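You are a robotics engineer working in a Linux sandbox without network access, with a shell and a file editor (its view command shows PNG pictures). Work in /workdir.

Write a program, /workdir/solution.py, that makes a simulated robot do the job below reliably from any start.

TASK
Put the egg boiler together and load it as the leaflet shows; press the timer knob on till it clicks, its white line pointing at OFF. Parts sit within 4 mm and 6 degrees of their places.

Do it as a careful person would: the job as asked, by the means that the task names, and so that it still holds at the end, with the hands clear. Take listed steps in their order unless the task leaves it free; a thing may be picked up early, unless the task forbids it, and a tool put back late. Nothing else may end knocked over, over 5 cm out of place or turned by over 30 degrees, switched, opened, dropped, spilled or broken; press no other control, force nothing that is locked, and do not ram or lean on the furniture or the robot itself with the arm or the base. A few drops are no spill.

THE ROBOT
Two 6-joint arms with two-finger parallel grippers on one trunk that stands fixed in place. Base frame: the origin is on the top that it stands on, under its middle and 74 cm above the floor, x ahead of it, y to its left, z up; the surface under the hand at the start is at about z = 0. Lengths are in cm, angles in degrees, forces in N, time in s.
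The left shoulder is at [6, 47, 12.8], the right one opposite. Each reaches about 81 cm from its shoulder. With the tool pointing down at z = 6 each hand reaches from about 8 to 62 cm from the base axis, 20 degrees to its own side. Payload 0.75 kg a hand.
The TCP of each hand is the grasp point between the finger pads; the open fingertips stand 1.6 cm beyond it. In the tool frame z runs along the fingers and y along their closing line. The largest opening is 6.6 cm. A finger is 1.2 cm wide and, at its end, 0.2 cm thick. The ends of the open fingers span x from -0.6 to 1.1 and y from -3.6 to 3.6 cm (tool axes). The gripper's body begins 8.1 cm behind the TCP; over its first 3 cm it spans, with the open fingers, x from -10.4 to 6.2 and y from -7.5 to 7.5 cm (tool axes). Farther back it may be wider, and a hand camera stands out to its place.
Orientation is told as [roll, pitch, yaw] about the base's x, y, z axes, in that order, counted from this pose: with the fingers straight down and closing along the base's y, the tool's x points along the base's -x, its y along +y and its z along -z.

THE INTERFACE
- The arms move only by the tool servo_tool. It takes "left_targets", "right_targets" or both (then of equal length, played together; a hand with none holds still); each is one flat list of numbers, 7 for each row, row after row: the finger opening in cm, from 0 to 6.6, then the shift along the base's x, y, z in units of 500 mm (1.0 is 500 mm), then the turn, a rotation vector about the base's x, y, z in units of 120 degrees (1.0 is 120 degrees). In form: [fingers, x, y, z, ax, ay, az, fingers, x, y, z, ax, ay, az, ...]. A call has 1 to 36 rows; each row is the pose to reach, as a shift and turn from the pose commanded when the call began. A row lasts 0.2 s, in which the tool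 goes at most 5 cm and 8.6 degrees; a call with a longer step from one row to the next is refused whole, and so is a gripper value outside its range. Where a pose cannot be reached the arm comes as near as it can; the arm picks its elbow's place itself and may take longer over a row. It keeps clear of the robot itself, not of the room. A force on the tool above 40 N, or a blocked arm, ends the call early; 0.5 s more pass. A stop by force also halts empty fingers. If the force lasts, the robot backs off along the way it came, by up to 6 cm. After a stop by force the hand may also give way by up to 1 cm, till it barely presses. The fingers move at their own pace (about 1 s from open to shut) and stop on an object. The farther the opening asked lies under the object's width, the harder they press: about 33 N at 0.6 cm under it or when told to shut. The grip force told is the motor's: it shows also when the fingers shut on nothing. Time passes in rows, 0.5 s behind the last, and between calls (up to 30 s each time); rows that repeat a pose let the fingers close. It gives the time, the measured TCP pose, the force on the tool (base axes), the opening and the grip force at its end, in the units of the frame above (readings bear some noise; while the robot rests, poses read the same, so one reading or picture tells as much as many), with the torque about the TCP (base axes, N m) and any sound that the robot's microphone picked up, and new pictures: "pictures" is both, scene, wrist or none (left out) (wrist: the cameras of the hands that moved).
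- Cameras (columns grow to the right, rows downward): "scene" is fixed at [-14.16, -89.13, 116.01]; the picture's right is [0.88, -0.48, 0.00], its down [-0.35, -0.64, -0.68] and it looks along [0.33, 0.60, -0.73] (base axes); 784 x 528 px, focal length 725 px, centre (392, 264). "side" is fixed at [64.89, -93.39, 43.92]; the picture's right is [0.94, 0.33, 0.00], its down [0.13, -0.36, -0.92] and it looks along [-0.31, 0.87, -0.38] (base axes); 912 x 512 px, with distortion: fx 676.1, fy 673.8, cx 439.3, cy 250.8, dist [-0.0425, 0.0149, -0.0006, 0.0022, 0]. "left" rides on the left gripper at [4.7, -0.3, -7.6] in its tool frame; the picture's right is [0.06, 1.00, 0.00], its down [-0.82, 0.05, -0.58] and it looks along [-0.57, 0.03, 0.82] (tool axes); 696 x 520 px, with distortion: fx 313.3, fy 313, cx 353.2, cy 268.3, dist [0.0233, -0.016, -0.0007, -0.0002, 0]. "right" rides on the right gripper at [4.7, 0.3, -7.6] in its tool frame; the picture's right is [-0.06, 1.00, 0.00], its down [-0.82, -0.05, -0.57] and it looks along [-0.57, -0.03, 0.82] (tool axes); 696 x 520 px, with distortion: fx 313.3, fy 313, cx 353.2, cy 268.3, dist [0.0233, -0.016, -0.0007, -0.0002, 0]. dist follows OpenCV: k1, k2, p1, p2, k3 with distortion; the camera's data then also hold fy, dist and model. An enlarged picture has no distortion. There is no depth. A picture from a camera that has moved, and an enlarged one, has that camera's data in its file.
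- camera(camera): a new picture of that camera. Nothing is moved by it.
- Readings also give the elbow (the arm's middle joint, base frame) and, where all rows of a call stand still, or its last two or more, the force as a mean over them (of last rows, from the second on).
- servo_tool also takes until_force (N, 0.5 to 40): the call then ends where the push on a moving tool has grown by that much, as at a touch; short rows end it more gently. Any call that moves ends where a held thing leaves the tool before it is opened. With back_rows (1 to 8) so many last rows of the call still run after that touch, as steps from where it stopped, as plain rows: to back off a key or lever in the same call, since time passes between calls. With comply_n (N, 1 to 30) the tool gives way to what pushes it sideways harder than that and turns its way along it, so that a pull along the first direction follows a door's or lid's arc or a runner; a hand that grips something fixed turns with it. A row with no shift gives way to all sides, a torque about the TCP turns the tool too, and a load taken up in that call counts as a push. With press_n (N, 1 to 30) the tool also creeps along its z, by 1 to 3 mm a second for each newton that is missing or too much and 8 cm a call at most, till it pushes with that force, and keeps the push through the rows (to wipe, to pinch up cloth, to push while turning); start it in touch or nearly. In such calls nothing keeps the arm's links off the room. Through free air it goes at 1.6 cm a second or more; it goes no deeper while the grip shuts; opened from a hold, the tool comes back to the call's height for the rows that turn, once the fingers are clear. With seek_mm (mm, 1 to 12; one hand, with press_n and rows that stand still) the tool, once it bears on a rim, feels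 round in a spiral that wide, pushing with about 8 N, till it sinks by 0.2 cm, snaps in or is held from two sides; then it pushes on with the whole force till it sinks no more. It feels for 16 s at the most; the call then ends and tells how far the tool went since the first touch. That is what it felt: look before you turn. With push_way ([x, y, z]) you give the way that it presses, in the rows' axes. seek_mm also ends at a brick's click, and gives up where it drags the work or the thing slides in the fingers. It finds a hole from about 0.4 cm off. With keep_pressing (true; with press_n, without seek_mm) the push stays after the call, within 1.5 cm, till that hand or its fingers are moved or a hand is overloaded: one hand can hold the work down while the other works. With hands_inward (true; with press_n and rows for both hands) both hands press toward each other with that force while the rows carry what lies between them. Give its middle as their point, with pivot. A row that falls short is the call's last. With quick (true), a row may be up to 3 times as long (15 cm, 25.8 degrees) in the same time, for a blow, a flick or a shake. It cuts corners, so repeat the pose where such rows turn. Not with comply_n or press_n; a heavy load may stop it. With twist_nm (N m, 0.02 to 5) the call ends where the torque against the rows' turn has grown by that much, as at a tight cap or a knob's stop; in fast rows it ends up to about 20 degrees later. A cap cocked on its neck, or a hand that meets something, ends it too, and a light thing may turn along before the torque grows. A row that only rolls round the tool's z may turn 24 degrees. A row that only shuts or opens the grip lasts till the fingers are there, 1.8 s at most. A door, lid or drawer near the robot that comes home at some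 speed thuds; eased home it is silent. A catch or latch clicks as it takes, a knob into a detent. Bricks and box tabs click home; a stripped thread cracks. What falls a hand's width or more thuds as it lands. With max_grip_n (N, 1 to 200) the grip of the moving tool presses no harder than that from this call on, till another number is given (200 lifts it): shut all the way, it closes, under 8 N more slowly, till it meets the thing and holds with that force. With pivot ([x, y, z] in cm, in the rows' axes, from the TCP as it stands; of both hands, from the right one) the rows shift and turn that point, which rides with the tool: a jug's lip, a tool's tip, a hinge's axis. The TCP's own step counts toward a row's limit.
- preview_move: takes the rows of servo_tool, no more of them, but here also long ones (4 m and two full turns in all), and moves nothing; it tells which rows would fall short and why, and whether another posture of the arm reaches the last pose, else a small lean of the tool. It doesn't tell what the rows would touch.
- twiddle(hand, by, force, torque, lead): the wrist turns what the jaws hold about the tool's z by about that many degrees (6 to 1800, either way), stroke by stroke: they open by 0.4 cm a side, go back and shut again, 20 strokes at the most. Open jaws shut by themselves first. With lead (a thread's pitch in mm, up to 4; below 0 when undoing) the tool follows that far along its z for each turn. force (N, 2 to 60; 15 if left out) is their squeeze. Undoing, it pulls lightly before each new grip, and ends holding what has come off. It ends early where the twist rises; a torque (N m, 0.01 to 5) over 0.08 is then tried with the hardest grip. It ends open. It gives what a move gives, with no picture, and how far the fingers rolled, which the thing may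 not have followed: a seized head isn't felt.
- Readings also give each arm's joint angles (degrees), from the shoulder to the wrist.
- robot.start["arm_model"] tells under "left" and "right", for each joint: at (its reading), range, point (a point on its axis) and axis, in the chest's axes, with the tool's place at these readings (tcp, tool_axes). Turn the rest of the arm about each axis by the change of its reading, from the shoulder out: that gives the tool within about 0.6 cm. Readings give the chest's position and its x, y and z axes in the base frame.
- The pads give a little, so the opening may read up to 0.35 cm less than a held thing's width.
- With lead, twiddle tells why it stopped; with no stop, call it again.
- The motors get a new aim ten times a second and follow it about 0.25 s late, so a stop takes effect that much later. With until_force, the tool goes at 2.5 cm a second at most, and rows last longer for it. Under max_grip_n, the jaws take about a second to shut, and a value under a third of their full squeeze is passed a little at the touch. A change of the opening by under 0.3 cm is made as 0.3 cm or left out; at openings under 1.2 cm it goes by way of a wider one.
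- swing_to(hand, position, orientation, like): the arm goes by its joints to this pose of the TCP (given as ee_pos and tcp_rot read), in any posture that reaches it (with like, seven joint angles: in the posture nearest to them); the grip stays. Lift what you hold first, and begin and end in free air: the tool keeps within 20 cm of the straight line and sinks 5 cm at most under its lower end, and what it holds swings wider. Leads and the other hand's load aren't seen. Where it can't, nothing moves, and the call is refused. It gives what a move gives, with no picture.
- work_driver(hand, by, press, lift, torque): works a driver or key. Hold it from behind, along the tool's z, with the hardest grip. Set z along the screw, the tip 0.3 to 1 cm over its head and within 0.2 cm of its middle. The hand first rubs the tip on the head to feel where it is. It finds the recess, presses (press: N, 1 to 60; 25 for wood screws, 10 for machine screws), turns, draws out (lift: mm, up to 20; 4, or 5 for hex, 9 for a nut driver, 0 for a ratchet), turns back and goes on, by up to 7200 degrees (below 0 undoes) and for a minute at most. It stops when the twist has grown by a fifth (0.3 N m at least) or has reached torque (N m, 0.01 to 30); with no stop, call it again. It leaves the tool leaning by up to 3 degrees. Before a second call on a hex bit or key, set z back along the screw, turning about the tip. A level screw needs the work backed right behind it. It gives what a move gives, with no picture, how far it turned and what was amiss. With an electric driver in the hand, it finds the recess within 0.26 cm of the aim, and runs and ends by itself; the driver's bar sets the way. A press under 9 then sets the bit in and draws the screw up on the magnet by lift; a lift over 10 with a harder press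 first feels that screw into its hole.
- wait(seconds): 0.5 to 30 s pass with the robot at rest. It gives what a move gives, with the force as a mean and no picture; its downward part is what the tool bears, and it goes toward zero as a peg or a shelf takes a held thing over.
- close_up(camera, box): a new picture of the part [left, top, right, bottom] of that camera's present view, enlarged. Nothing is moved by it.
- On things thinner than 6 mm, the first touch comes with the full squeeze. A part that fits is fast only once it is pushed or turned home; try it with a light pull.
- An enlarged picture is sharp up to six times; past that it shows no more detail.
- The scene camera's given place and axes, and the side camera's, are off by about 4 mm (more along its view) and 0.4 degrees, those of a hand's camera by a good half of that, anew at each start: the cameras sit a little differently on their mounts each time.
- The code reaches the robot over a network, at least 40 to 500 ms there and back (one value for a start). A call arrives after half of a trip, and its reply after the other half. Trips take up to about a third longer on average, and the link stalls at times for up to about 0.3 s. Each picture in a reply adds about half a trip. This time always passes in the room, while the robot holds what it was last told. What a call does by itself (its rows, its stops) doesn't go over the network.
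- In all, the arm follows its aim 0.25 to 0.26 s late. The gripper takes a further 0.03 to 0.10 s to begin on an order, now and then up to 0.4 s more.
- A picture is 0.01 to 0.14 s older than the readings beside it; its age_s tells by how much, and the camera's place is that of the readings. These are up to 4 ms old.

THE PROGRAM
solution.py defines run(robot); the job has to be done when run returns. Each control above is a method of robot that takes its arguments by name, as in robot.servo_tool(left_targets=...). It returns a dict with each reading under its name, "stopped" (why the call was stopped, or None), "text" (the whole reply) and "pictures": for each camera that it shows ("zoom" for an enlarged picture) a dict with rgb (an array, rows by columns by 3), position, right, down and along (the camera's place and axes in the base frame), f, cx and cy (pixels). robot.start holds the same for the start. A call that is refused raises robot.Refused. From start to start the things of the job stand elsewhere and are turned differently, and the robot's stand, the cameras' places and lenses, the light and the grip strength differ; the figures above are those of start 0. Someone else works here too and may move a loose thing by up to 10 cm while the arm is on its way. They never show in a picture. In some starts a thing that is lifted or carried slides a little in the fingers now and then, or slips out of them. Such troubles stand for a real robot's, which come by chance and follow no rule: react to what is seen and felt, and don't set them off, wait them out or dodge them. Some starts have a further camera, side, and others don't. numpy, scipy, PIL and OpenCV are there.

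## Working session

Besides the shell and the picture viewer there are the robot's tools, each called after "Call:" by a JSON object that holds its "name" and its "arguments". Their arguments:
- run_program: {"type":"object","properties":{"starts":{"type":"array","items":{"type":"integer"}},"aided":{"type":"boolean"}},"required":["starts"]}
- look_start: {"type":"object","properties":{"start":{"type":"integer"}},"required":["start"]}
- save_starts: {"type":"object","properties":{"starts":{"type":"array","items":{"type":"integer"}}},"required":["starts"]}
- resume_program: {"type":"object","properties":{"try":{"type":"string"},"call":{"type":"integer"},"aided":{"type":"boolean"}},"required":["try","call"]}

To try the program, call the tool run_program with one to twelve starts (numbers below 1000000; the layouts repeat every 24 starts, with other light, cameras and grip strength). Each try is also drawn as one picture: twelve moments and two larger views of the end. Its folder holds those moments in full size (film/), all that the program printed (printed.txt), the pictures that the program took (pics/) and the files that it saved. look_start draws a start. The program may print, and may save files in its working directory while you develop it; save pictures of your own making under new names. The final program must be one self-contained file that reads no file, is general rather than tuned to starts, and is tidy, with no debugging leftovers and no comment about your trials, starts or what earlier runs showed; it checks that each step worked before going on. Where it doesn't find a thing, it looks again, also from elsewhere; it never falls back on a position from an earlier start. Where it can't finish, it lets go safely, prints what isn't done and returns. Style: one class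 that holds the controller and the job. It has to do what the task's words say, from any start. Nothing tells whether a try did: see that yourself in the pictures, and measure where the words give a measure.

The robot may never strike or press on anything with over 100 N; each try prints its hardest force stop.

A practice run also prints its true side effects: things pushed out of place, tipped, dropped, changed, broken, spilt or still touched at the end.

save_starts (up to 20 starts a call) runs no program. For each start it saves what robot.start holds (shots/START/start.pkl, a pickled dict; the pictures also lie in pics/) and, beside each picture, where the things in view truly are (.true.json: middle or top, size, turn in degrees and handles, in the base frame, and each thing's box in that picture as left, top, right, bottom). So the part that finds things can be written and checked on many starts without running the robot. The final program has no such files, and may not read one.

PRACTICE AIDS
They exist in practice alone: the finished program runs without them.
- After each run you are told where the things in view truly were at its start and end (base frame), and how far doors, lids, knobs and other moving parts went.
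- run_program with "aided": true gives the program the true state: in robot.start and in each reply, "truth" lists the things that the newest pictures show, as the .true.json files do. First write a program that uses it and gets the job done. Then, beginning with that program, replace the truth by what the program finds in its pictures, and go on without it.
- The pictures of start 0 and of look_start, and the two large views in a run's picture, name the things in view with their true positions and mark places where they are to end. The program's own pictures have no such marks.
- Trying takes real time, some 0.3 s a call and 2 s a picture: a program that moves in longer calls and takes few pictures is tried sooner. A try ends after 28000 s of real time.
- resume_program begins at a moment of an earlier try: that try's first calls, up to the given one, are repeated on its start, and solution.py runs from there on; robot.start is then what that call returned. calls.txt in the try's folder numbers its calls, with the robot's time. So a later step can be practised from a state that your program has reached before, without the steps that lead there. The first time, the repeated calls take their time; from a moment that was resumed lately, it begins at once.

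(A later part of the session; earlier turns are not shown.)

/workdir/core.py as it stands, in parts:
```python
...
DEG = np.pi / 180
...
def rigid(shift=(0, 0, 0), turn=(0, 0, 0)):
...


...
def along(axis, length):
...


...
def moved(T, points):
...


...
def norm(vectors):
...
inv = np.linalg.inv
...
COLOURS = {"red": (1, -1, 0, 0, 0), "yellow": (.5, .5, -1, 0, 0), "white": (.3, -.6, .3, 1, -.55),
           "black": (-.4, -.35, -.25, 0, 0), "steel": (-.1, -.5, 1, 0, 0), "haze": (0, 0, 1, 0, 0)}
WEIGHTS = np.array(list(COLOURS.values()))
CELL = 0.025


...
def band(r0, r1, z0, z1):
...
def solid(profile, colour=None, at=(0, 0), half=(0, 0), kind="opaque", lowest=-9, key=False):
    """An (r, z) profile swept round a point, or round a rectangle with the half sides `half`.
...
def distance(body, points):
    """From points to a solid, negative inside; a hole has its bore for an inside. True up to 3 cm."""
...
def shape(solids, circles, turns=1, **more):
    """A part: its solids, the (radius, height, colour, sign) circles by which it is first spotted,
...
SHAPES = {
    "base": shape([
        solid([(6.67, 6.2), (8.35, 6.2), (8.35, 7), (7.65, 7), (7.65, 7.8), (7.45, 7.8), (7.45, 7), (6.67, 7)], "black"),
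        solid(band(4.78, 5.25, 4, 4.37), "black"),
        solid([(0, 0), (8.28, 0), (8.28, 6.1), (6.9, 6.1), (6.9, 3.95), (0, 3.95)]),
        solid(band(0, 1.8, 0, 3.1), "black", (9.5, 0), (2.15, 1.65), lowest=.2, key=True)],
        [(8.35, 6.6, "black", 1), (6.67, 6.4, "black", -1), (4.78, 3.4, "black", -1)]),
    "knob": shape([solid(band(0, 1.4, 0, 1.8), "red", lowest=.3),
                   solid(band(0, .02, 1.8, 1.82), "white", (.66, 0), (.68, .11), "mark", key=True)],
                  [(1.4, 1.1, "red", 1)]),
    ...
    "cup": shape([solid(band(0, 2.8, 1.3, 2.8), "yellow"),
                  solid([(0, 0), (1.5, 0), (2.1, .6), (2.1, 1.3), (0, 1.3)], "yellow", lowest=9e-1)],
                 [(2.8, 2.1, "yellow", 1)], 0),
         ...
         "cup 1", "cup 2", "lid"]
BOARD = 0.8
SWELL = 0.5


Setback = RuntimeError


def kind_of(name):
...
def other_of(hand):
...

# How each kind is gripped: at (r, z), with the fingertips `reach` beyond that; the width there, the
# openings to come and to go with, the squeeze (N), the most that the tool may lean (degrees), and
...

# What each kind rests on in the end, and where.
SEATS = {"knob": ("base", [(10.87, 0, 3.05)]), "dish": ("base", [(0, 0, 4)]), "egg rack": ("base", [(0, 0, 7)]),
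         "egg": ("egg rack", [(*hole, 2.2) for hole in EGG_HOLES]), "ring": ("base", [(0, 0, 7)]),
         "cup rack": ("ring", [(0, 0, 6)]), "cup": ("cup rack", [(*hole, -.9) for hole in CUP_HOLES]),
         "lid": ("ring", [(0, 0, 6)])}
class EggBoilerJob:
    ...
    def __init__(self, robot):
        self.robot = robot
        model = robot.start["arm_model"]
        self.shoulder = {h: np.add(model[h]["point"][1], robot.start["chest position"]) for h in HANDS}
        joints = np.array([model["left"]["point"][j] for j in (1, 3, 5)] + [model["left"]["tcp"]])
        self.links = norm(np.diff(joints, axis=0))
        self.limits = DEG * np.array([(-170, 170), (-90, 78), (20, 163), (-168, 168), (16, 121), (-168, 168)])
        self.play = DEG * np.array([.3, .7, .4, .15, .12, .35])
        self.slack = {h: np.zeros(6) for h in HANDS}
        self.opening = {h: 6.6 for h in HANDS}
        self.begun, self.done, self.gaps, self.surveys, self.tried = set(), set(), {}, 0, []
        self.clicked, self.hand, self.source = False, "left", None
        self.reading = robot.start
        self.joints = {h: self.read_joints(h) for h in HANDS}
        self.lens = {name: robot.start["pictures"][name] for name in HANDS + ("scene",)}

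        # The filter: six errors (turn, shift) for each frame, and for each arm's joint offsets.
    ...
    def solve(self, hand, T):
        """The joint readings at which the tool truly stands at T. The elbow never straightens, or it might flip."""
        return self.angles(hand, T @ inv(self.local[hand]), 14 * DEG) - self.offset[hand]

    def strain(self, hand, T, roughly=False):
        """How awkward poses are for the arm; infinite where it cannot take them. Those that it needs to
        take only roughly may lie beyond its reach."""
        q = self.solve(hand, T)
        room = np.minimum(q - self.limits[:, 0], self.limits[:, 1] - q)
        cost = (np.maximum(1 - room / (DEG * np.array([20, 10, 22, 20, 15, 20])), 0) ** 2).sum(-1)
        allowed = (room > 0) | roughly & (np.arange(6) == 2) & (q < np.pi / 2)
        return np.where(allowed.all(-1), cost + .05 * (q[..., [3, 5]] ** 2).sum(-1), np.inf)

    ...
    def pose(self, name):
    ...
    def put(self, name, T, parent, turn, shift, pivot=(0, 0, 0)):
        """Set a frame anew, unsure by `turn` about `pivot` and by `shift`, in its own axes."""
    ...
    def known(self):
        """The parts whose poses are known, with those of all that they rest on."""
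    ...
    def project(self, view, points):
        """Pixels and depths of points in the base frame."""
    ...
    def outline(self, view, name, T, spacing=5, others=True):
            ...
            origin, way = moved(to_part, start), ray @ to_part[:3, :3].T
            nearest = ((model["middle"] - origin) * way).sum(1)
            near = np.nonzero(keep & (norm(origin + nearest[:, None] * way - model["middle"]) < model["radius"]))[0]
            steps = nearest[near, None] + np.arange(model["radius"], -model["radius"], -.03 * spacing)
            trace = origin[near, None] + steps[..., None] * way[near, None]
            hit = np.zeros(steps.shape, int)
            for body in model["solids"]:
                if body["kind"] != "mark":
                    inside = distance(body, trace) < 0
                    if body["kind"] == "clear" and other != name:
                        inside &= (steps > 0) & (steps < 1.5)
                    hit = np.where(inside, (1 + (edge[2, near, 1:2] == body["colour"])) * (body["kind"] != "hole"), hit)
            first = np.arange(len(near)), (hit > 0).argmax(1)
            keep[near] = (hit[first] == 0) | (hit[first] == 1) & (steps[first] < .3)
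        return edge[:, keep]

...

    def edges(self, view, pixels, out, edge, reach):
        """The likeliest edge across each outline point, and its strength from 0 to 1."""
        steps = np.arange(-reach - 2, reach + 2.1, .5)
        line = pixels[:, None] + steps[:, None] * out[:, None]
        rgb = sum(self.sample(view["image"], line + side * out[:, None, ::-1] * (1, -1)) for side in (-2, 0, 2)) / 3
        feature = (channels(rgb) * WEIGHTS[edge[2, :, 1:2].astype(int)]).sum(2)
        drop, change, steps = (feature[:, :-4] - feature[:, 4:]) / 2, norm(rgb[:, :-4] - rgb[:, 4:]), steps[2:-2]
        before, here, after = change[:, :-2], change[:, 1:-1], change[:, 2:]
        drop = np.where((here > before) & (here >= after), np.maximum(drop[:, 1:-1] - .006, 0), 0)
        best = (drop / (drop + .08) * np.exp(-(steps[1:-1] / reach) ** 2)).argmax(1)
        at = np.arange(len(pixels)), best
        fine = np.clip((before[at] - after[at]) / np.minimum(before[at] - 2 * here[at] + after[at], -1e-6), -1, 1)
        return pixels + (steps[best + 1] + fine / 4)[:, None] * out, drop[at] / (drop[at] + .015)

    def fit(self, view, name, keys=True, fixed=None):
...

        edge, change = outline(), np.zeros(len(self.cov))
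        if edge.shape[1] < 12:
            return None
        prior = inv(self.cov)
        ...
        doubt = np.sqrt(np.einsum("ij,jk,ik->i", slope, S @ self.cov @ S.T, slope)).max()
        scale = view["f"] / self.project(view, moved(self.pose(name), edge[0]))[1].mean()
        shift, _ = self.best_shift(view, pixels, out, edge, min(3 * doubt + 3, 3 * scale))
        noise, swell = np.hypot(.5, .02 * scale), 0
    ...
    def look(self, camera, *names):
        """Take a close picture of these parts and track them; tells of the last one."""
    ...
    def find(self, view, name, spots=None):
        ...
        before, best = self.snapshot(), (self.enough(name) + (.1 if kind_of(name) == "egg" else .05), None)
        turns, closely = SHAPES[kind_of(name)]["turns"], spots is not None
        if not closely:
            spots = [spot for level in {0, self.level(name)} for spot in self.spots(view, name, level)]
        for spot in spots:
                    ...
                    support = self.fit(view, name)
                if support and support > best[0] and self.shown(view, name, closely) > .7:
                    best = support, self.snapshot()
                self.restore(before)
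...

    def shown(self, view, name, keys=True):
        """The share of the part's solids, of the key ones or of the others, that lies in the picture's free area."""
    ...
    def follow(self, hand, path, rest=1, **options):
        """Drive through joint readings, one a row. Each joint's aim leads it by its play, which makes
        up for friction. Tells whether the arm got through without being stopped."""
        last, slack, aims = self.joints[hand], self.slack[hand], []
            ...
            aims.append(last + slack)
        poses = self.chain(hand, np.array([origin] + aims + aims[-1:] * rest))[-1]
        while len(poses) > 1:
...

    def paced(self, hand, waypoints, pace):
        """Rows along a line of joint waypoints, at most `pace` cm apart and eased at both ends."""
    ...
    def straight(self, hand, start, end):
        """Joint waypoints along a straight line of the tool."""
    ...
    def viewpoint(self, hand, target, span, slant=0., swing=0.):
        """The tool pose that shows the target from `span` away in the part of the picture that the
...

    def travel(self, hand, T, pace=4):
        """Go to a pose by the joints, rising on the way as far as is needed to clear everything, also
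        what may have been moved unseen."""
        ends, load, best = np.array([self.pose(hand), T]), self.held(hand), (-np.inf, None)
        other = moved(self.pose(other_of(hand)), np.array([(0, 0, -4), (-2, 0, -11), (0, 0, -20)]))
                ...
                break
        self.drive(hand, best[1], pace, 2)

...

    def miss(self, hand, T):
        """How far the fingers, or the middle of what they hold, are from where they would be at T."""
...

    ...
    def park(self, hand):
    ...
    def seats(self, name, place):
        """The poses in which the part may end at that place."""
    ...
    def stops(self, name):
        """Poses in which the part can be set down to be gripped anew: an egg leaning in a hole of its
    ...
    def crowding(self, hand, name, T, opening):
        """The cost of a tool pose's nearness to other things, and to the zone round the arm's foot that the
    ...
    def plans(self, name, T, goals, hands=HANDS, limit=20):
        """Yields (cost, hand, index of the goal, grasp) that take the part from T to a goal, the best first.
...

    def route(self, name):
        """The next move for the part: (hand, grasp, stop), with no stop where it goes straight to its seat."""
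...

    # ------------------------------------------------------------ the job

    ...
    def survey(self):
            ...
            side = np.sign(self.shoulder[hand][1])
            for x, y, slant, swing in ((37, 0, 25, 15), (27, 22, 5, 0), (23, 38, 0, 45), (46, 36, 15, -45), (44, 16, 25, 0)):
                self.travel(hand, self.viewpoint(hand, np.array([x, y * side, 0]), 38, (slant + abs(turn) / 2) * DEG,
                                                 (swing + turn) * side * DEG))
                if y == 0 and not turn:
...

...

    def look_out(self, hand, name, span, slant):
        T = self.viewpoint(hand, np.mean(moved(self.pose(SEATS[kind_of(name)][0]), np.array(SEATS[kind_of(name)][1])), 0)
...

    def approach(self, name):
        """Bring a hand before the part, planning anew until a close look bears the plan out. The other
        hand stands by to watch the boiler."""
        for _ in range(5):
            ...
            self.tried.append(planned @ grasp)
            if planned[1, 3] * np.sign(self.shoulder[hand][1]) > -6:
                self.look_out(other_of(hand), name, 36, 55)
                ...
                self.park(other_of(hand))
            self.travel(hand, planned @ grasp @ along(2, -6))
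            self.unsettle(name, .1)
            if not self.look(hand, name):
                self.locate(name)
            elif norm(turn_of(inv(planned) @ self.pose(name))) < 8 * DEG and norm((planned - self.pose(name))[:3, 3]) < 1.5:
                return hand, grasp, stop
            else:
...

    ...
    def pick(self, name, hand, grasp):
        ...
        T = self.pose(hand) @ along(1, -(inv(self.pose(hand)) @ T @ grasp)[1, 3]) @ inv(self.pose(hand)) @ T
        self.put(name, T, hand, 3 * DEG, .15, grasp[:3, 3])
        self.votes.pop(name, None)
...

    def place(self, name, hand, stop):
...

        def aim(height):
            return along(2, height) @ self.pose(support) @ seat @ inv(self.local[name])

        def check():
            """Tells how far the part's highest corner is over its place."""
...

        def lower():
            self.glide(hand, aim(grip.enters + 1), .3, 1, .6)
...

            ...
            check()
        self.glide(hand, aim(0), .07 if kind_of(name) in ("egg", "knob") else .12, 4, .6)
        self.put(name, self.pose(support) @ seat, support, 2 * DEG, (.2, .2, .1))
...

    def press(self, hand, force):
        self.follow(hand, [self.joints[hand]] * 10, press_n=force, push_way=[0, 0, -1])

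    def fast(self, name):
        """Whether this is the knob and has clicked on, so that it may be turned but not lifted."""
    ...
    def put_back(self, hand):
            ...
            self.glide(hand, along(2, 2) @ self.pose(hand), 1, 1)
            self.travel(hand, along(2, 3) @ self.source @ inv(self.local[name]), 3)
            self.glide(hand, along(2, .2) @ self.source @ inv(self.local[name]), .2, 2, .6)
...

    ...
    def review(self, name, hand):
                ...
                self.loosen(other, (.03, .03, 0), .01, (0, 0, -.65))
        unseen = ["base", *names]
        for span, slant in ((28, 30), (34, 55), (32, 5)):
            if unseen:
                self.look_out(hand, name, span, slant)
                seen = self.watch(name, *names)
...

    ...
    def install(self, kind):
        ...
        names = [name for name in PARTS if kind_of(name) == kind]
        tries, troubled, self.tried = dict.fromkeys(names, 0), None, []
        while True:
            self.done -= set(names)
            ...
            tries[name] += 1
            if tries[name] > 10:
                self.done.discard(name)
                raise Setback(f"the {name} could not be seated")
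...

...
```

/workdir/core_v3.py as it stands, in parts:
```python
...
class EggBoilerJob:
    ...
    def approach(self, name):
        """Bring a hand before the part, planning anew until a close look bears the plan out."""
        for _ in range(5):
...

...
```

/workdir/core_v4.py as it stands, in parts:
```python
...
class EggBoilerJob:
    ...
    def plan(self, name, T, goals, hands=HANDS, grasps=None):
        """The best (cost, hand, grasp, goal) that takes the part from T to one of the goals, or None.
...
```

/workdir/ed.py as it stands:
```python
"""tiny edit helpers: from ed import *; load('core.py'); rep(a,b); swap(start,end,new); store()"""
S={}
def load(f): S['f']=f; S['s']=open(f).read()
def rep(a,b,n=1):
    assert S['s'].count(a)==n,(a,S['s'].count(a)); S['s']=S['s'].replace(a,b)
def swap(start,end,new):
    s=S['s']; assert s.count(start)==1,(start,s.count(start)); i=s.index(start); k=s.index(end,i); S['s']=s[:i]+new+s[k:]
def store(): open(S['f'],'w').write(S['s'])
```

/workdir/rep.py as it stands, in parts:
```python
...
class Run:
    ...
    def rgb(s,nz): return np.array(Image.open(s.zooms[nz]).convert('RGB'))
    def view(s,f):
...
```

View /workdir/view/a.png

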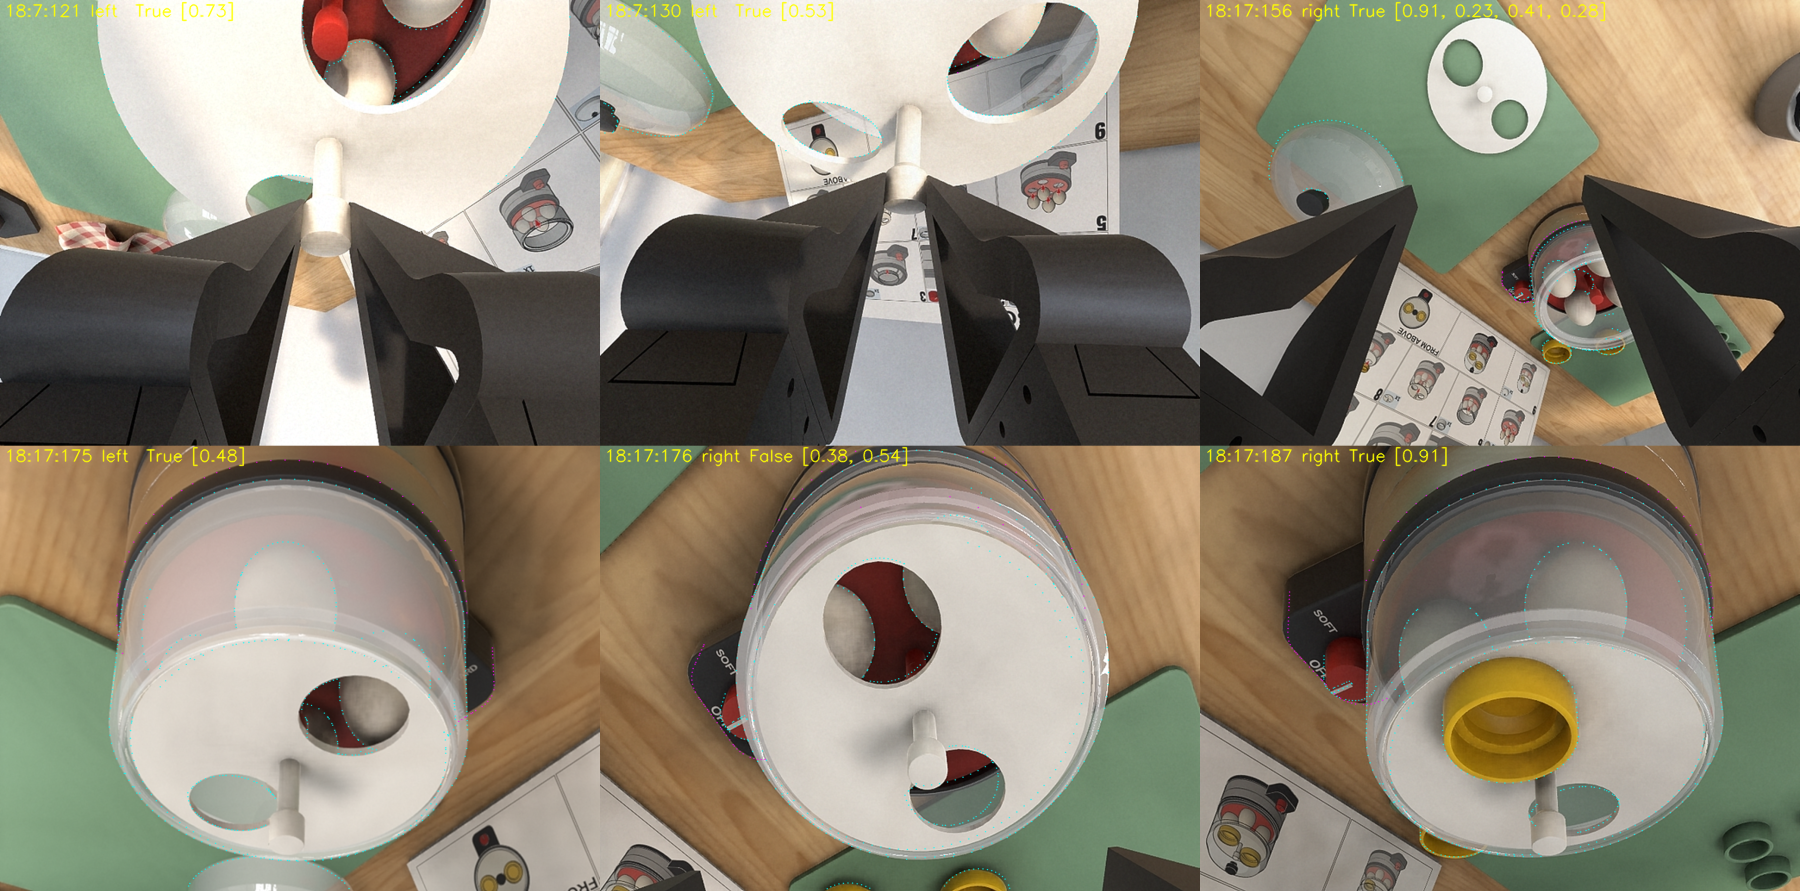

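```bash
cd /workdir; grep -B4 -E "Trying again: the egg . is not (seen in|where)" runs/018_start{12,20}/printed.txt runs/018_start10/printed.txt | cut -c1-200 | head -32; grep -E "knob" runs/018_start1/printed.txt | head -14 | cut -c1-170
```

```text
runs/018_start12/printed.txt-[186 z83] fingers (0, 10) 4.19 9.1
runs/018_start12/printed.txt-[187 z83] glide (1,) [1.8  0.26] left [-0.03  0.12  0.39] [-0.35 -0.26  0.32] F [0.4, -1.3, -6.2]
runs/018_start12/printed.txt-[188 z84] track left 84 egg 2 False [0.42, 0.49] err [ 0.24  0.05 -0.01] tilt 7.0/7
runs/018_start12/printed.txt-[188 z84]   in hand: shift [ 0.05 -0.   -0.1 ] turn [-0.05  0.03 -0.38] | egg 2 in base [-2.89  3.05 11.8 ] turn [ 7.   -0.04]
runs/018_start12/printed.txt:Trying again: the egg 2 is not seen in the fingers.
--
runs/018_start20/printed.txt-[147 z66] travel left [29.16 32.28 10.33] q [-53.  -4. 122.  33.  61. -98.] miss [ 0.44 -0.24 -1.09] 6.9s cpu 0.0
runs/018_start20/printed.txt-[148 z67] track left 67 egg 2 True [0.6] err [-0.54 -0.05  0.08] tilt 0.3/0
runs/018_start20/printed.txt-[150 z67] glide (0.25,) [3.04 0.41 0.07] left [0.06 0.01 0.05] [-0.09  0.09 -0.21] F [-3.5, 5.6, -0.5]
runs/018_start20/printed.txt-[151 z68] track left 68 egg 2 False [0.42, 0.49, 0.42] err [-0.54 -0.05  0.08] tilt 0.3/0
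runs/018_start20/printed.txt:Trying again: the egg 2 is not where it was.
--
runs/018_start10/printed.txt-[196 z81] fingers (0, 10) 4.16 9.4
runs/018_start10/printed.txt-[197 z81] glide (1,) [1.8  0.31] left [-0.09 -0.14  0.46] [ 0.14 -0.55  0.36] F [0.7, -0.9, -7.1]
runs/018_start10/printed.txt-[198 z82] track right82 egg 4 False [0.4, 0.02] err [0.29 0.46 0.01] tilt 92.5/91
runs/018_start10/printed.txt-[198 z82]   in hand: shift [ 0.19  0.   -0.05] turn [-0.17  0.08  0.14] | egg 4 in base [-3.11 -3.26 11.63] turn [30.05 48.72]
runs/018_start10/printed.txt:Trying again: the egg 4 is not seen in the fingers.
--
runs/018_start10/printed.txt-[339 z142] fingers (0, 10) 4.16 9.5
runs/018_start10/printed.txt-[340 z142] glide (1,) [1.8 0.2] left [-0.13 -0.1   0.2 ] [-0.27  0.01 -0.28] F [0.2, 0.3, -6.4]
runs/018_start10/printed.txt-[341 z143] track left 143 egg 3 False [0.27, 0.31] err [ 0.24  0.4  -0.2 ] tilt 0.4/0
runs/018_start10/printed.txt-[341 z143]   in hand: shift [ 0.08 -0.    0.2 ] turn [ 0.02 -0.02  0.29] | egg 3 in base [-3.04  3.03 11.95] turn [0.54 0.09]
runs/018_start10/printed.txt:Trying again: the egg 3 is not seen in the fingers.
--
runs/018_start10/printed.txt-[485 z226]   placed: egg 4 in base [-2.94  3.22  9.25] turn [1.05 0.28]
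runs/018_start10/printed.txt-[487 z226] glide (0.25,) [1.82 0.42 0.11] left [-0.09  0.06  0.03] [-0.05 -0.07  0.05] F [20.3, 14.3, 3.0]
runs/018_start10/printed.txt-[488 z227] track right227 egg 4 False [0.42, 0.36, 0.31] err [ 0.3   0.32 -0.02] tilt 0.9/1
runs/018_start10/printed.txt-[488 z227]   placed: egg 4 in base [-2.94  3.22  9.25] turn [1.05 0.28]
runs/018_start10/printed.txt:Trying again: the egg 4 is not where it was.
[7 z3] find left 1 knob False [None, 0.2, 0.38, None] 
[43 z28] MISSING knob
[43 z28] INSTALL knob call 43 clock 67.5
[43 z28] LOCATE knob
[64 z41] find right41 knob False [0.37, 0.26, 0.26, None] 
[68 z43] find right43 knob False [0.0, 0.2, 0.31, None] 
[70 z44] find right44 knob False [None, 0.33, None, 0.23] 
[71 z44] MISSING knob
Trying again: the knob is nowhere to be seen.
[71 z44] LOCATE knob
[102 z66] find right66 knob False [0.32, 0.39, 0.35, 0.36] 
[111 z72] MISSING knob
Trying again: the knob is nowhere to be seen.
[111 z72] LOCATE knob
```

```bash
cd /workdir; export OMP_NUM_THREADS=1; grep -E "knob True" runs/018_start1/printed.txt | head -2 | cut -c1-150; python3 ov.py 3 18:12:84 18:20:68 18:10:82 18:1:13r 18:1:28r 18:1:1r
```

```text
[173 z109] find left 109 knob True [0.8, None, None, 0.29] err [-0.24  0.79  0.55] tilt 0.0/0 yaw 91.2
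[174 z110] find left 110 knob True [0.45, 0.8] err [ 0.58  0.08 -0.46] tilt 0.1/0 yaw 2.6
```

View /workdir/view/a.png

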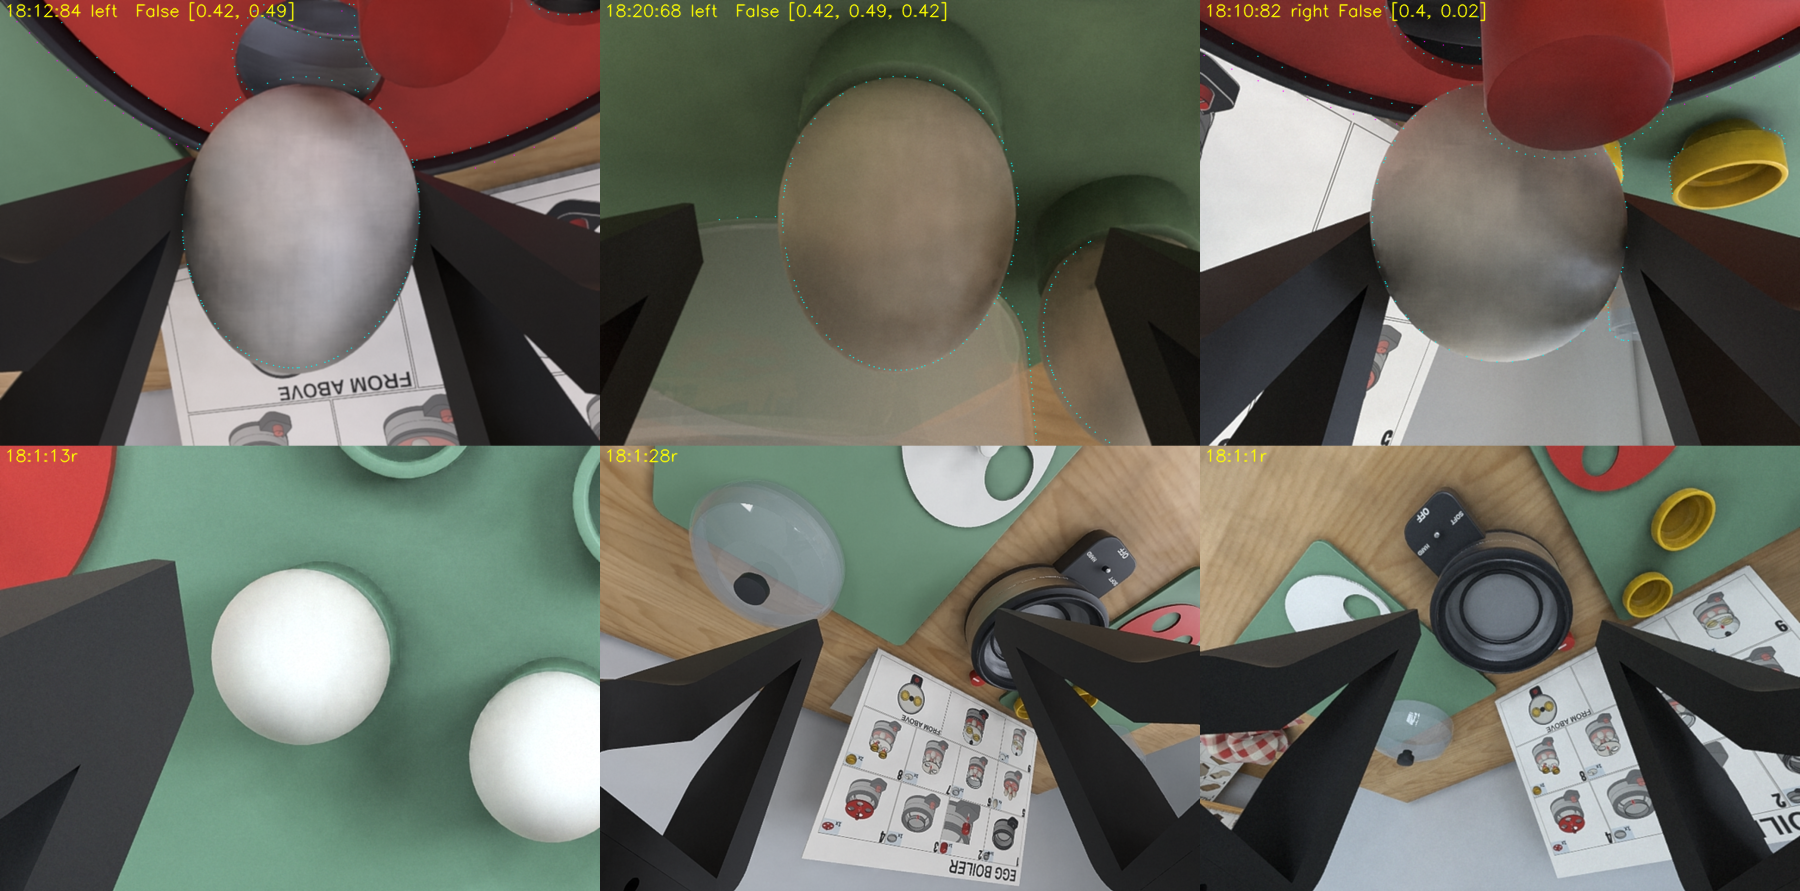

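```bash
cd /workdir; cp core.py core_v6.py; cat > /tmp/e.py <<'EOF'
from ed import *
load('core.py')
# knob model
rep('''shape([solid(band(0, 1.4, 0, 1.8), "red", lowest=.3),
                   solid(band(0, .02, 1.8, 1.82), "white", (.66, 0), (.68, .11), "mark", key=True)],''',
'''shape([solid([(0, 0), (1.4, 0), (1.365, 1.78), (0, 1.78)], "red"),
                   solid(band(0, .02, 1.78, 1.8), "white", (.66, 0), (.67, .11), "mark", key=True)],''')
rep('lowest=9e-1','lowest=.9')
rep('''SWELL = 0.5


Setback = RuntimeError
''','''SWELL = 0.5
Setback = RuntimeError  # a step did not work; the job recovers and tries again
''')
rep('''WEIGHTS = np.array(list(COLOURS.values()))
''','''WEIGHTS = np.array(list(COLOURS.values()))
WHITE = list(COLOURS).index("white")
''')
swap('# How each kind is gripped','# What each kind rests on','''# How each kind is gripped: at (r, z), with the fingertips `reach` beyond that and, given room, `deeper`
# still; the width there, the openings to come and to go with, the squeeze (N), the most that the tool may
# lean (degrees), and the heights over its seat from which the part comes down and at which it enters.
Grip = namedtuple("Grip", "r z reach deeper width come go force lean above enters")
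GRIPS = {
    "knob": Grip(0, 1.2, .5, .2, 2.8, 4, 3.5, 200, 45, 3, 1.2),
    "dish": Grip(4.55, 1.35, .35, .5, .1, 2.5, .6, 200, 20, 5, .9),
    "egg rack": Grip(0, 4.55, .5, .7, 1.6, 6.6, 4, 200, 45, 3.5, 1.3),
    "egg": Grip(0, -.3, .8, .6, 4.3, 6.5, 5.4, 14, 55, 4, .9),
    "ring": Grip(7.42, 5.85, .8, .6, 1.45, 4, 2.8, 200, 35, 7, 1.3),
    "cup rack": Grip(0, 3.95, .5, .7, 1.6, 6.6, 4, 200, 50, 3.5, 1.3),
    "cup": Grip(0, 2.15, .4, .3, 5.6, 6.6, 6.6, 12, 45, 3.5, 1.4),
    "lid": Grip(0, 7.75, .5, .6, 3, 6.6, 5, 200, 55, 6, 1.3),
}

''')
rep('(10.87, 0, 3.05)','(10.83, 0, 3.02)')
rep('(-90, 78), (20, 163)','(-90, 78), (22, 163)')
rep('''        self.play = DEG * np.array([.3, .7, .4, .15, .12, .35])
''','''        self.sag, self.play = DEG * np.array([(0, -1.1, -.6, 0, 0, 0), (.3, .7, .4, .12, .12, .3)])
''')
rep('inv(self.local[hand]), 14 * DEG)','inv(self.local[hand]), 19 * DEG)')
rep('''        cost = (np.maximum(1 - room / (DEG * np.array([20, 10, 22, 20, 15, 20])), 0) ** 2).sum(-1)
''','''        cost = np.maximum(1 - room / (DEG * np.array([20, 10, 20, 20, 15, 20])), 0) ** 2 @ (1, 1, 2, 1, 1, 1)
''')
# outline: white against clear
rep('''                    inside = distance(body, trace) < 0
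                    if body["kind"] == "clear" and other != name:
                        inside &= (steps > 0) & (steps < 1.5)
                    hit = np.where(inside, (1 + (edge[2, near, 1:2] == body["colour"])) * (body["kind"] != "hole"), hit)
''','''                    inside, alike = distance(body, trace) < 0, edge[2, near, 1:2] == body["colour"]
                    if body["kind"] == "clear" and other != name:
                        alike = edge[2, near, 1:2] == WHITE
                        inside &= (np.abs(steps) < 1.5) & (alike | (steps > 0))
                    hit = np.where(inside, (1 + alike) * (body["kind"] != "hole"), hit)
''')
rep('''    def edges(self, view, pixels, out, edge, reach):
        """The likeliest edge across each outline point, and its strength from 0 to 1."""
''','''    def edges(self, view, pixels, out, edge, reach, shaded=False):
        """The likeliest edge across each outline point, and its strength from 0 to 1. In the hand's
        shade, white may be darker than its background."""
''')
rep('''        before, here, after = change[:, :-2]''','''        if shaded:
            drop = np.maximum(drop, (edge[2, :, 1:2] == WHITE) * .4 * change / (norm(rgb[:, 2:-2]) + 20))
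        before, here, after = change[:, :-2]''')
rep('''        scale = view["f"] / self.project(view, moved(self.pose(name), edge[0]))[1].mean()
        shift, _''','''        depth = self.project(view, moved(self.pose(name), edge[0]))[1].mean()
        scale = view["f"] / depth
        shift, _''')
rep('out, edge, reach)\n            S =','out, edge, reach, depth < 20)\n            S =')
rep('''                if support and support > best[0] and self.shown(view, name, closely) > .7:
''','''                if (support and support > best[0] and self.shown(view, name, closely) > .7
                        and not any(norm(self.middle(name) - self.middle(twin)) < 3 for twin in twins)):
''')
rep('''        turns, closely = SHAPES[kind_of(name)]["turns"], spots is not None
''','''        turns, closely = SHAPES[kind_of(name)]["turns"], spots is not None
        twins = [other for other in self.known() if kind_of(other) == kind_of(name)]
''')
# moving
rep('''Each joint's aim leads it by its play, which makes
        up for friction. Tells whether the arm got through without being stopped."""''','''Each joint's aim leads it by its sag and its play,
        which makes up for weight and friction. Tells whether the arm got through."""''')
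rep('np.array([origin] + aims + aims[-1:] * rest))[-1]','np.array([origin] + aims + aims[-1:] * rest) + self.sag)[-1]')
rep('''    def travel(self, hand, T, pace=4):
        """Go to a pose by the joints, rising on the way as far as is needed to clear everything, also
        what may have been moved unseen."""
''','''    def way(self, hand, T):
        """Joint waypoints to a pose that rise as far as is needed to clear everything, also what may have
        been moved unseen."""
''')
swap('        self.drive(hand, best[1], pace, 2)','    def miss(','''        return best[1]

    def drive(self, hand, waypoints, pace, rest=1):
        through = self.follow(hand, self.paced(hand, waypoints, pace), rest)
        if self.reading["stopped"]:
            raise Setback(f"the {hand} arm was stopped: {self.reading['stopped']}")
        return through

    def travel(self, hand, T, pace=4):
        """Go to a pose by the joints; an arm that falls short on the way sets out again from there."""
        for _ in range(3):
            if self.drive(hand, self.way(hand, T), pace, 2):
                break

    def glide(self, hand, T, tolerance=.12, tries=5, pace=1.2):
        """Go a short way straight to a pose, and correct what is left until the tool is within the tolerance."""
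        if self.miss(hand, T) > 7:
            raise Setback(f"the {hand} hand is not where it should be")
        for _ in range(tries):
            if self.miss(hand, T) > tolerance:
                self.drive(hand, self.straight(hand, self.pose(hand), T), pace)

''')
swap('    def route(self, name):','    # ------------------------------------------------------------ the job','''    def deepened(self, name, hand, grasp, goal):
        """The grasp pushed on as far as there is room, so that it still holds if the part slides a little."""
        grip = GRIPS[kind_of(name)]
        depths = np.linspace(0, grip.deeper, 7)
        grasps = grasp @ along(2, depths)
        costs = [max(self.crowding(hand, name, self.pose(name) @ deeper, grip.come),
                     self.crowding(hand, name, goal @ deeper, grip.go)) for deeper in grasps]
        return grasps[np.argmin(costs - 6 * depths)]

    def route(self, name):
        """The next move for the part: (hand, grasp, stop), with no stop where it goes straight to its seat."""
        seats, stops, self.gaps, weighed = self.seats(name, self.places(name)[0]), self.stops(name), {}, {}
        (least, hand, k, grasp), stop = next(self.plans(name, self.pose(name), seats), (np.inf, None, 0, None)), None
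        for cost, first_hand, j, first_grasp in self.plans(name, self.pose(name), stops) if least > 4 else ():
            if cost + 3 > least or np.isfinite(list(weighed.values())).sum() > 9:
                break
            if j not in weighed:
                onward = self.seats(name, stops[j, :3, 3]) if kind_of(name) == "egg" else seats
                weighed[j] = next(self.plans(name, stops[j], onward, limit=10), (np.inf,))[0]
                if cost + weighed[j] + 2 < least:
                    least, hand, grasp, stop = cost + weighed[j] + 2, first_hand, first_grasp, stops[j]
        if not hand:
            raise Setback(f"no grasp brings the {name} to its place")
        return hand, self.deepened(name, hand, grasp, seats[k] if stop is None else stop), stop

''')
rep('''            for x, y, slant, swing in ((37, 0, 25, 15), (27, 22, 5, 0), (23, 38, 0, 45), (46, 36, 15, -45), (44, 16, 25, 0)):
''','''            for x, y, slant, swing in ((37, 0, 25, 15), (27, 22, 5, 0), (23, 38, 0, 45), (46, 36, 15, -45),
                                       (44, 16, 25, 0), (50, 2, 35, -45)):
''')
swap('    def look_out(self','    def approach(','''    def look_out(self, hand, target, span, slant):
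        T = self.viewpoint(hand, target + (0, 0, 2), span, slant * DEG)
        if self.miss(hand, T) > 4:
            self.travel(hand, T)

    def stand_by(self, hand, name, goal):
        """Have the other hand watch the boiler, or keep out of the way if this one's goal is on its side."""
        support, places = SEATS[kind_of(name)]
        middle = moved(self.pose(support), np.array(places, float)).mean(0)
        if (goal[1, 3] - middle[1]) * np.sign(self.shoulder[hand][1]) > -7:
            self.look_out(other_of(hand), middle, 36, 55)
        else:
            self.park(other_of(hand))

''')
rep('''        """Bring a hand before the part, planning anew until a close look bears the plan out. The other
        hand stands by to watch the boiler."""''','''        """Bring a hand before the part, planning anew until a close look bears the plan out."""''')
swap('            if planned[1, 3] * np.sign','            self.travel(hand, planned @ grasp','''            self.stand_by(hand, name, planned)
''')
rep('''        if not self.look(hand, name):
            raise Setback(f"the {name} is not seen in the fingers")

    def place''','''        self.look(hand, name)

    def place''')
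rep('self.put(name, T, hand, 3 * DEG, .15, grasp[:3, 3])','self.put(name, T, hand, (1.5 if name == "knob" else 3) * DEG, .15, grasp[:3, 3])')
rep('''        def aim(height):
            return along(2, height) @ self.pose(support) @ seat @ inv(self.local[name])
''','''        def aim(height, aside=(0, 0)):
            return rigid((*aside, height)) @ self.pose(support) @ seat @ inv(self.local[name])
''')
swap('        def lower():','        self.glide(hand, aim(0), .07','''        def lower(aside):
            self.glide(hand, aim(grip.enters + 1), .3, 1, .6)
            check()
            self.glide(hand, aim(grip.enters, aside), .1, 5, .6)
            self.glide(hand, aim(.1, aside), 0, 1, .6)
            if pressed:
                self.press(hand, 6)
            return check() < (.45 if pressed else .55)

        if not self.fast(name):
            self.travel(hand, aim(grip.above), 3)
            self.stand_by(hand, name, goals[plan[2]])
            check()
            if not any(lower(aside) for aside in PROBES):
                raise Setback(f"the {name} does not go in")
        if pressed:
            for force in (20, 30, 30):
                if not self.clicked:
                    self.press(hand, force)
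            check()
''')
rep('''BOARD = 0.8
''','''PROBES = [(0, 0), (0, 0), (.15, .15), (-.15, -.15), (.15, -.15), (-.15, .15)]  # offsets for a part that catches
BOARD = 0.8
''')
rep('''        self.follow(hand, [self.joints[hand]] * 10, press_n=force, push_way=[0, 0, -1])
''','''        """Push down with this force, and ease off again."""
        for push in (force, 1):
            self.follow(hand, [self.joints[hand]] * 12, press_n=push, push_way=[0, 0, -1])
''')
rep('''            self.travel(hand, along(2, 3) @ self.source''','''            self.stand_by(hand, name, self.source)
            self.travel(hand, along(2, 3) @ self.source''')
rep('''        unseen = ["base", *names]
''','''        unseen, target = ["base", *names], np.mean([self.pose(n)[:3, 3] for n in names or ["base"]], 0)
''')
rep('self.look_out(hand, name, span, slant)','self.look_out(hand, target, span, slant)')
rep('''            if tries[name] > 10:
''','''            if tries[name] > 10 or name not in self.known() and self.surveys > surveys + 2:
''')
rep('''        tries, troubled, self.tried = dict.fromkeys(names, 0), None, []
''','''        tries, troubled, self.tried, surveys = dict.fromkeys(names, 0), None, [], self.surveys
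''')
store()
EOF
PYTHONPATH=/workdir python3 /tmp/e.py; export OMP_NUM_THREADS=1; (python3 replay.py track egg 18:12 18:20 | cut -c1-900) & python3 replay.py track "cup rack" 18:17 18:7 18:0| cut -c1-900; wait; cat t2.py
```

```text
018_start12 86>86 86>86 87>87 83>83 80>80 84>84 86>87 85>85 76>84 62>86 44>44 62>86 46>46 57>79 88>88 57>82 44>44 62>83 73>73 90>90 90>90 90>90 64>86 !49>77 90>90 90>90 91>91 90>91 85>89 64>64 81>87 62>62 87>91 67>67 88>91 81>81 92>92 85>87 84>85 73>82 84>87 85>87 86>88 91>91 90>90 91>91 89>89 88>88 87>88 83>86 75>86 52>52 84>88 85>85 81>86 86>86 91>91 90>90 92>92 91>91 90>90 92>92 87>88 87>87 80>84 91>92 84>84 91>93 85>85 91>92 70>70 91>91 90>90 92>92 92>92 91>91 90>90 88>88 91>91
018_start20 87>87 83>83 84>84 73>73 80>80 82>82 60>77 !42>69 85>88 82>86 48>75 88>90 59>59 89>91 !0>!0@79 87>89 86>86 91>91 90>90 87>87 85>85 70>84 85>88 90>91 90>91 92>92 91>91 92>92 90>90 63>74 55>78 51>86 74>87 62>62 88>89 65>65 88>90 88>88 93>93 91>91 93>93 93>93 91>91 92>92 89>89 88>88 79>85 78>86 81>81 85>88 61>61 85>88 84>84 92>92 91>91 93>93 93>93 92>92 91>91 92>92 91>91
from truth import *
import time,sys
f=lambda T:round(np.degrees(np.arccos(min(1,-T[2,2]))))
only='-e' in sys.argv; args=[a for a in sys.argv[1:] if a!='-e']
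for az in map(float,args[0].split(',')):
  for s in map(int,args[1:]):
    j=truejob(s,eggaz=az*DEG); out=[]
    eggs=sorted([n for n in j.known() if kind_of(n)=='egg'],key=lambda n:j.pose(n)[2,2])
    for n in PARTS[1:4]+eggs+PARTS[8:]:
        if n not in j.local:
            out.append(n+' unseen'); j.put(n,rigid((30,20,1)),None,.01,.1); j.put(n,j.seats(n,j.places(n)[0])[0],None,.01,.1); j.done.add(n); continue
        o=n; show=not only or lean_of(j.pose(n))>.5
        for k in range(4*show):
            t=time.time()
            try: h,G,goal=j.route(n)
            except RuntimeError: o+=' NONE'; break
            t=time.time()-t; goals=j.seats(n,j.places(n)[0]) if goal is None else goal[None]; p=next(j.plans(n,j.pose(n),goals))
            o+=' %s %.1f %d>%d'%(h[0],p[0],f(j.pose(n)@p[3]),f(goals[p[2]]@p[3]))+(' sk%.1f'%abs(G[2,1]) if abs(G[2,1])>.1 else '')+(' (%.0fs)'%t if t>3 else '')
            if goal is None: break
            j.put(n,goal,None,.01,.1); o+=' STOP%d'%np.degrees(lean_of(goal))
        if show: out.append(o)
        j.put(n,j.seats(n,j.places(n)[0])[0],None,.01,.1); j.done.add(n)
    print(int(az),s,' | '.join(out),flush=True)Traceback (most recent call last):
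  File "/workdir/replay.py", line 2, in <module>
    from rep import *
  File "/workdir/rep.py", line 61, in <module>
    if os.path.exists('/workdir/view/a.png'): os.remove('/workdir/view/a.png')
                                              ~~~~~~~~~^^^^^^^^^^^^^^^^^^^^^^^
FileNotFoundError: [Errno 2] No such file or directory: '/workdir/view/a.png'
```

```bash
cd /workdir; export OMP_NUM_THREADS=1; cat > /tmp/e.py <<'EOF'
from ed import *
load('t2.py')
rep("""+(' sk%.1f'""","""+' +%.1f'%(inv(p[3])@G)[2,3]+(' sk%.1f'""")
store()
EOF
PYTHONPATH=/workdir python3 /tmp/e.py; (python3 replay.py track "cup rack" 18:17 18:7 18:0| cut -c1-700) & sleep 2; python3 t2.py 0 0 1 17 23 7 10; wait
```

```text
018_start17 86>86 54>76 !45>!49@155 85>86 84>84 90>91 !36>!36@165 70>86 !45>!46@167 65>82 !32>56 68>83 !40>!40@171 70>86 !45>51 71>93 48>59 !54>70 68>84 !42>72 69>81 !32>81 57>73 !30>!0@185 44>83 !31>!60@187 48>52 60>88 !31>48 54>86 50>66 60>75 47>72 !33>61 43>49 !19>93 !30>46 !12>!0@205 !34>66 !33>!0@207 52>72 !34>46 45>50 !27>59 !33>!46@215 !11>88 !22>63 !5>!0@218 48>67 !32>63 56>89 !40>!55@225 48>76 !23>!47@227 43>62 !36>56 !13>!0@230 !36>65 !27>46 52>!0@236 !33>!34@237 !3>!0@238 !22>54 52>!0@240 !20>!35@241 !23>!0@242 52>88 !33>!3@247 !48>80 !33>!44@249 !26>63 !28>66 !28>77 !38>!0@253 !23>!0@257 45>!0@258 !28>!25@259 !26>!0@260 !21>60 !56>!0@262 !21>60 !12>!0@264
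018_start7 88>88 82>82 88>88 87>88 90>91 73>83 88>89 88>89 90>90 53>77 52>77 88>89 89>90 91>92 78>81 86>86 83>83 88>89 66>66 65>83 66>64 65>83 62>77 67>82 68>74 80>88 56>85 70>85 70>94 55>!0@164 54>!0@165 46>!0@166 75>95 64>76 49>94 43>53 !14>!0@174 !20>54 !17>!0@176 !23>!0@177 56>!0@178 44>!0@179
018_start0 85>85 79>79 77>78 87>89 76>76 86>88 64>65 85>89 60>69 78>89 66>75 81>85 57>84 69>89 73>92 60>!0@185 67>!0@186 51>!0@187 79>91 68>66 44>95 53>50 !15>!0@195 51>44 !13>!0@197 57>!0@198 66>!0@199 67>!0@200
0 0 knob r 1.0 10>10 +0.2 | dish r 1.8 0>0 +0.5 (5s) | egg rack l 0.1 17>17 +0.7 | egg 1 l 6.9 21>25 +0.3 sk1.0 (30s) STOP89 r 1.7 36>54 +0.6 | egg 3 l 0.4 2>2 +0.6 (30s) STOP89 l 1.5 36>54 +0.6 | egg 2 l 1.9 21>21 +0.4 | egg 4 l 1.2 25>25 +0.4 | ring l 0.1 13>13 +0.6 | cup rack r 0.2 23>23 +0.7 | cup 1 l 2.6 25>25 +0.1 | cup 2 l 1.8 10>10 +0.2 | lid r 0.3 31>31 +0.6
0 1 knob l 4.9 40>40 +0.2 (4s) STOP0 r 0.9 0>0 +0.2 | dish r 1.8 0>0 +0.5 (6s) | egg rack l 0.1 17>17 +0.7 | egg 1 l 1.7 21>21 +0.4 | egg 2 l 1.3 25>25 +0.4 | egg 4 l 0.9 16>16 +0.3 | egg 3 l 0.4 2>2 +0.4 | ring l 0.1 13>13 +0.6 | cup rack r 0.2 23>23 +0.7 | cup 1 l 2.6 25>25 +0.1 | cup 2 l 1.8 10>10 +0.2 | lid r 0.3 31>31 +0.6
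0 17 knob r 3.0 34>34 +0.2 | dish r 1.7 0>0 +0.5 (7s) | egg rack l 0.0 7>7 +0.7 | egg 1 l 4.4 21>20 +0.5 sk1.0 (42s) STOP89 l 2.2 55>35 +0.5 | egg 2 l 0.8 16>16 +0.3 | egg 3 l 1.1 5>5 +0.4 | egg 4 l 0.7 0>0 +0.4 | ring l 0.0 5>5 +0.6 | cup rack r 0.1 15>15 +0.7 | cup 1 l 2.1 17>17 +0.1 | cup 2 l 1.3 2>2 +0.2 (3s) | lid r 0.2 25>25 +0.6
0 23 knob NONE | dish r 1.8 0>0 +0.5 (6s) | egg rack l 0.0 10>10 +0.7 | egg 4 l 1.9 42>53 +0.6 | egg 1 l 1.0 21>21 +0.4 | egg 2 l 0.6 2>2 +0.4 | egg 3 l 0.4 0>0 +0.4 | ring l 0.0 8>8 +0.6 | cup rack r 0.1 19>19 +0.7 | cup 1 l 2.2 21>21 +0.1 | cup 2 l 1.4 2>2 +0.2 | lid r 0.3 31>31 +0.6
0 7 knob r 1.0 10>10 +0.2 | dish r 4.5 18>18 +0.3 (10s) | egg rack l 0.1 13>13 +0.7 | egg 1 l 1.1 16>16 +0.3 | egg 2 l 1.0 16>16 +0.3 | egg 3 l 0.7 9>9 +0.4 | egg 4 l 0.4 0>0 +0.4 | ring l 0.0 10>10 +0.6 | cup rack l 0.3 28>28 +0.7 | cup 1 l 2.3 21>21 +0.1 | cup 2 l 1.5 4>4 +0.1 (3s) | lid r 0.9 42>42 +0.6
0 10 knob r 1.9 30>30 +0.2 | dish r 1.8 0>0 +0.5 (5s) | egg rack l 0.2 21>21 +0.7 | egg 1 l 1.9 25>36 +0.6 sk0.2 (52s) STOP89 r 2.1 42>48 +0.6 | egg 2 l 0.2 9>11 +0.6 (33s) STOP89 l 1.5 36>54 +0.6 | egg 3 l 6.3 25>25 +0.6 (19s) | egg 4 l 2.9 55>55 +0.6 | ring l 0.2 19>19 +0.6 | cup rack r 0.2 23>23 +0.7 | cup 1 l 3.1 30>30 +0.1 | cup 2 l 2.1 17>17 +0.2 | lid r 0.3 31>31 +0.6
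```

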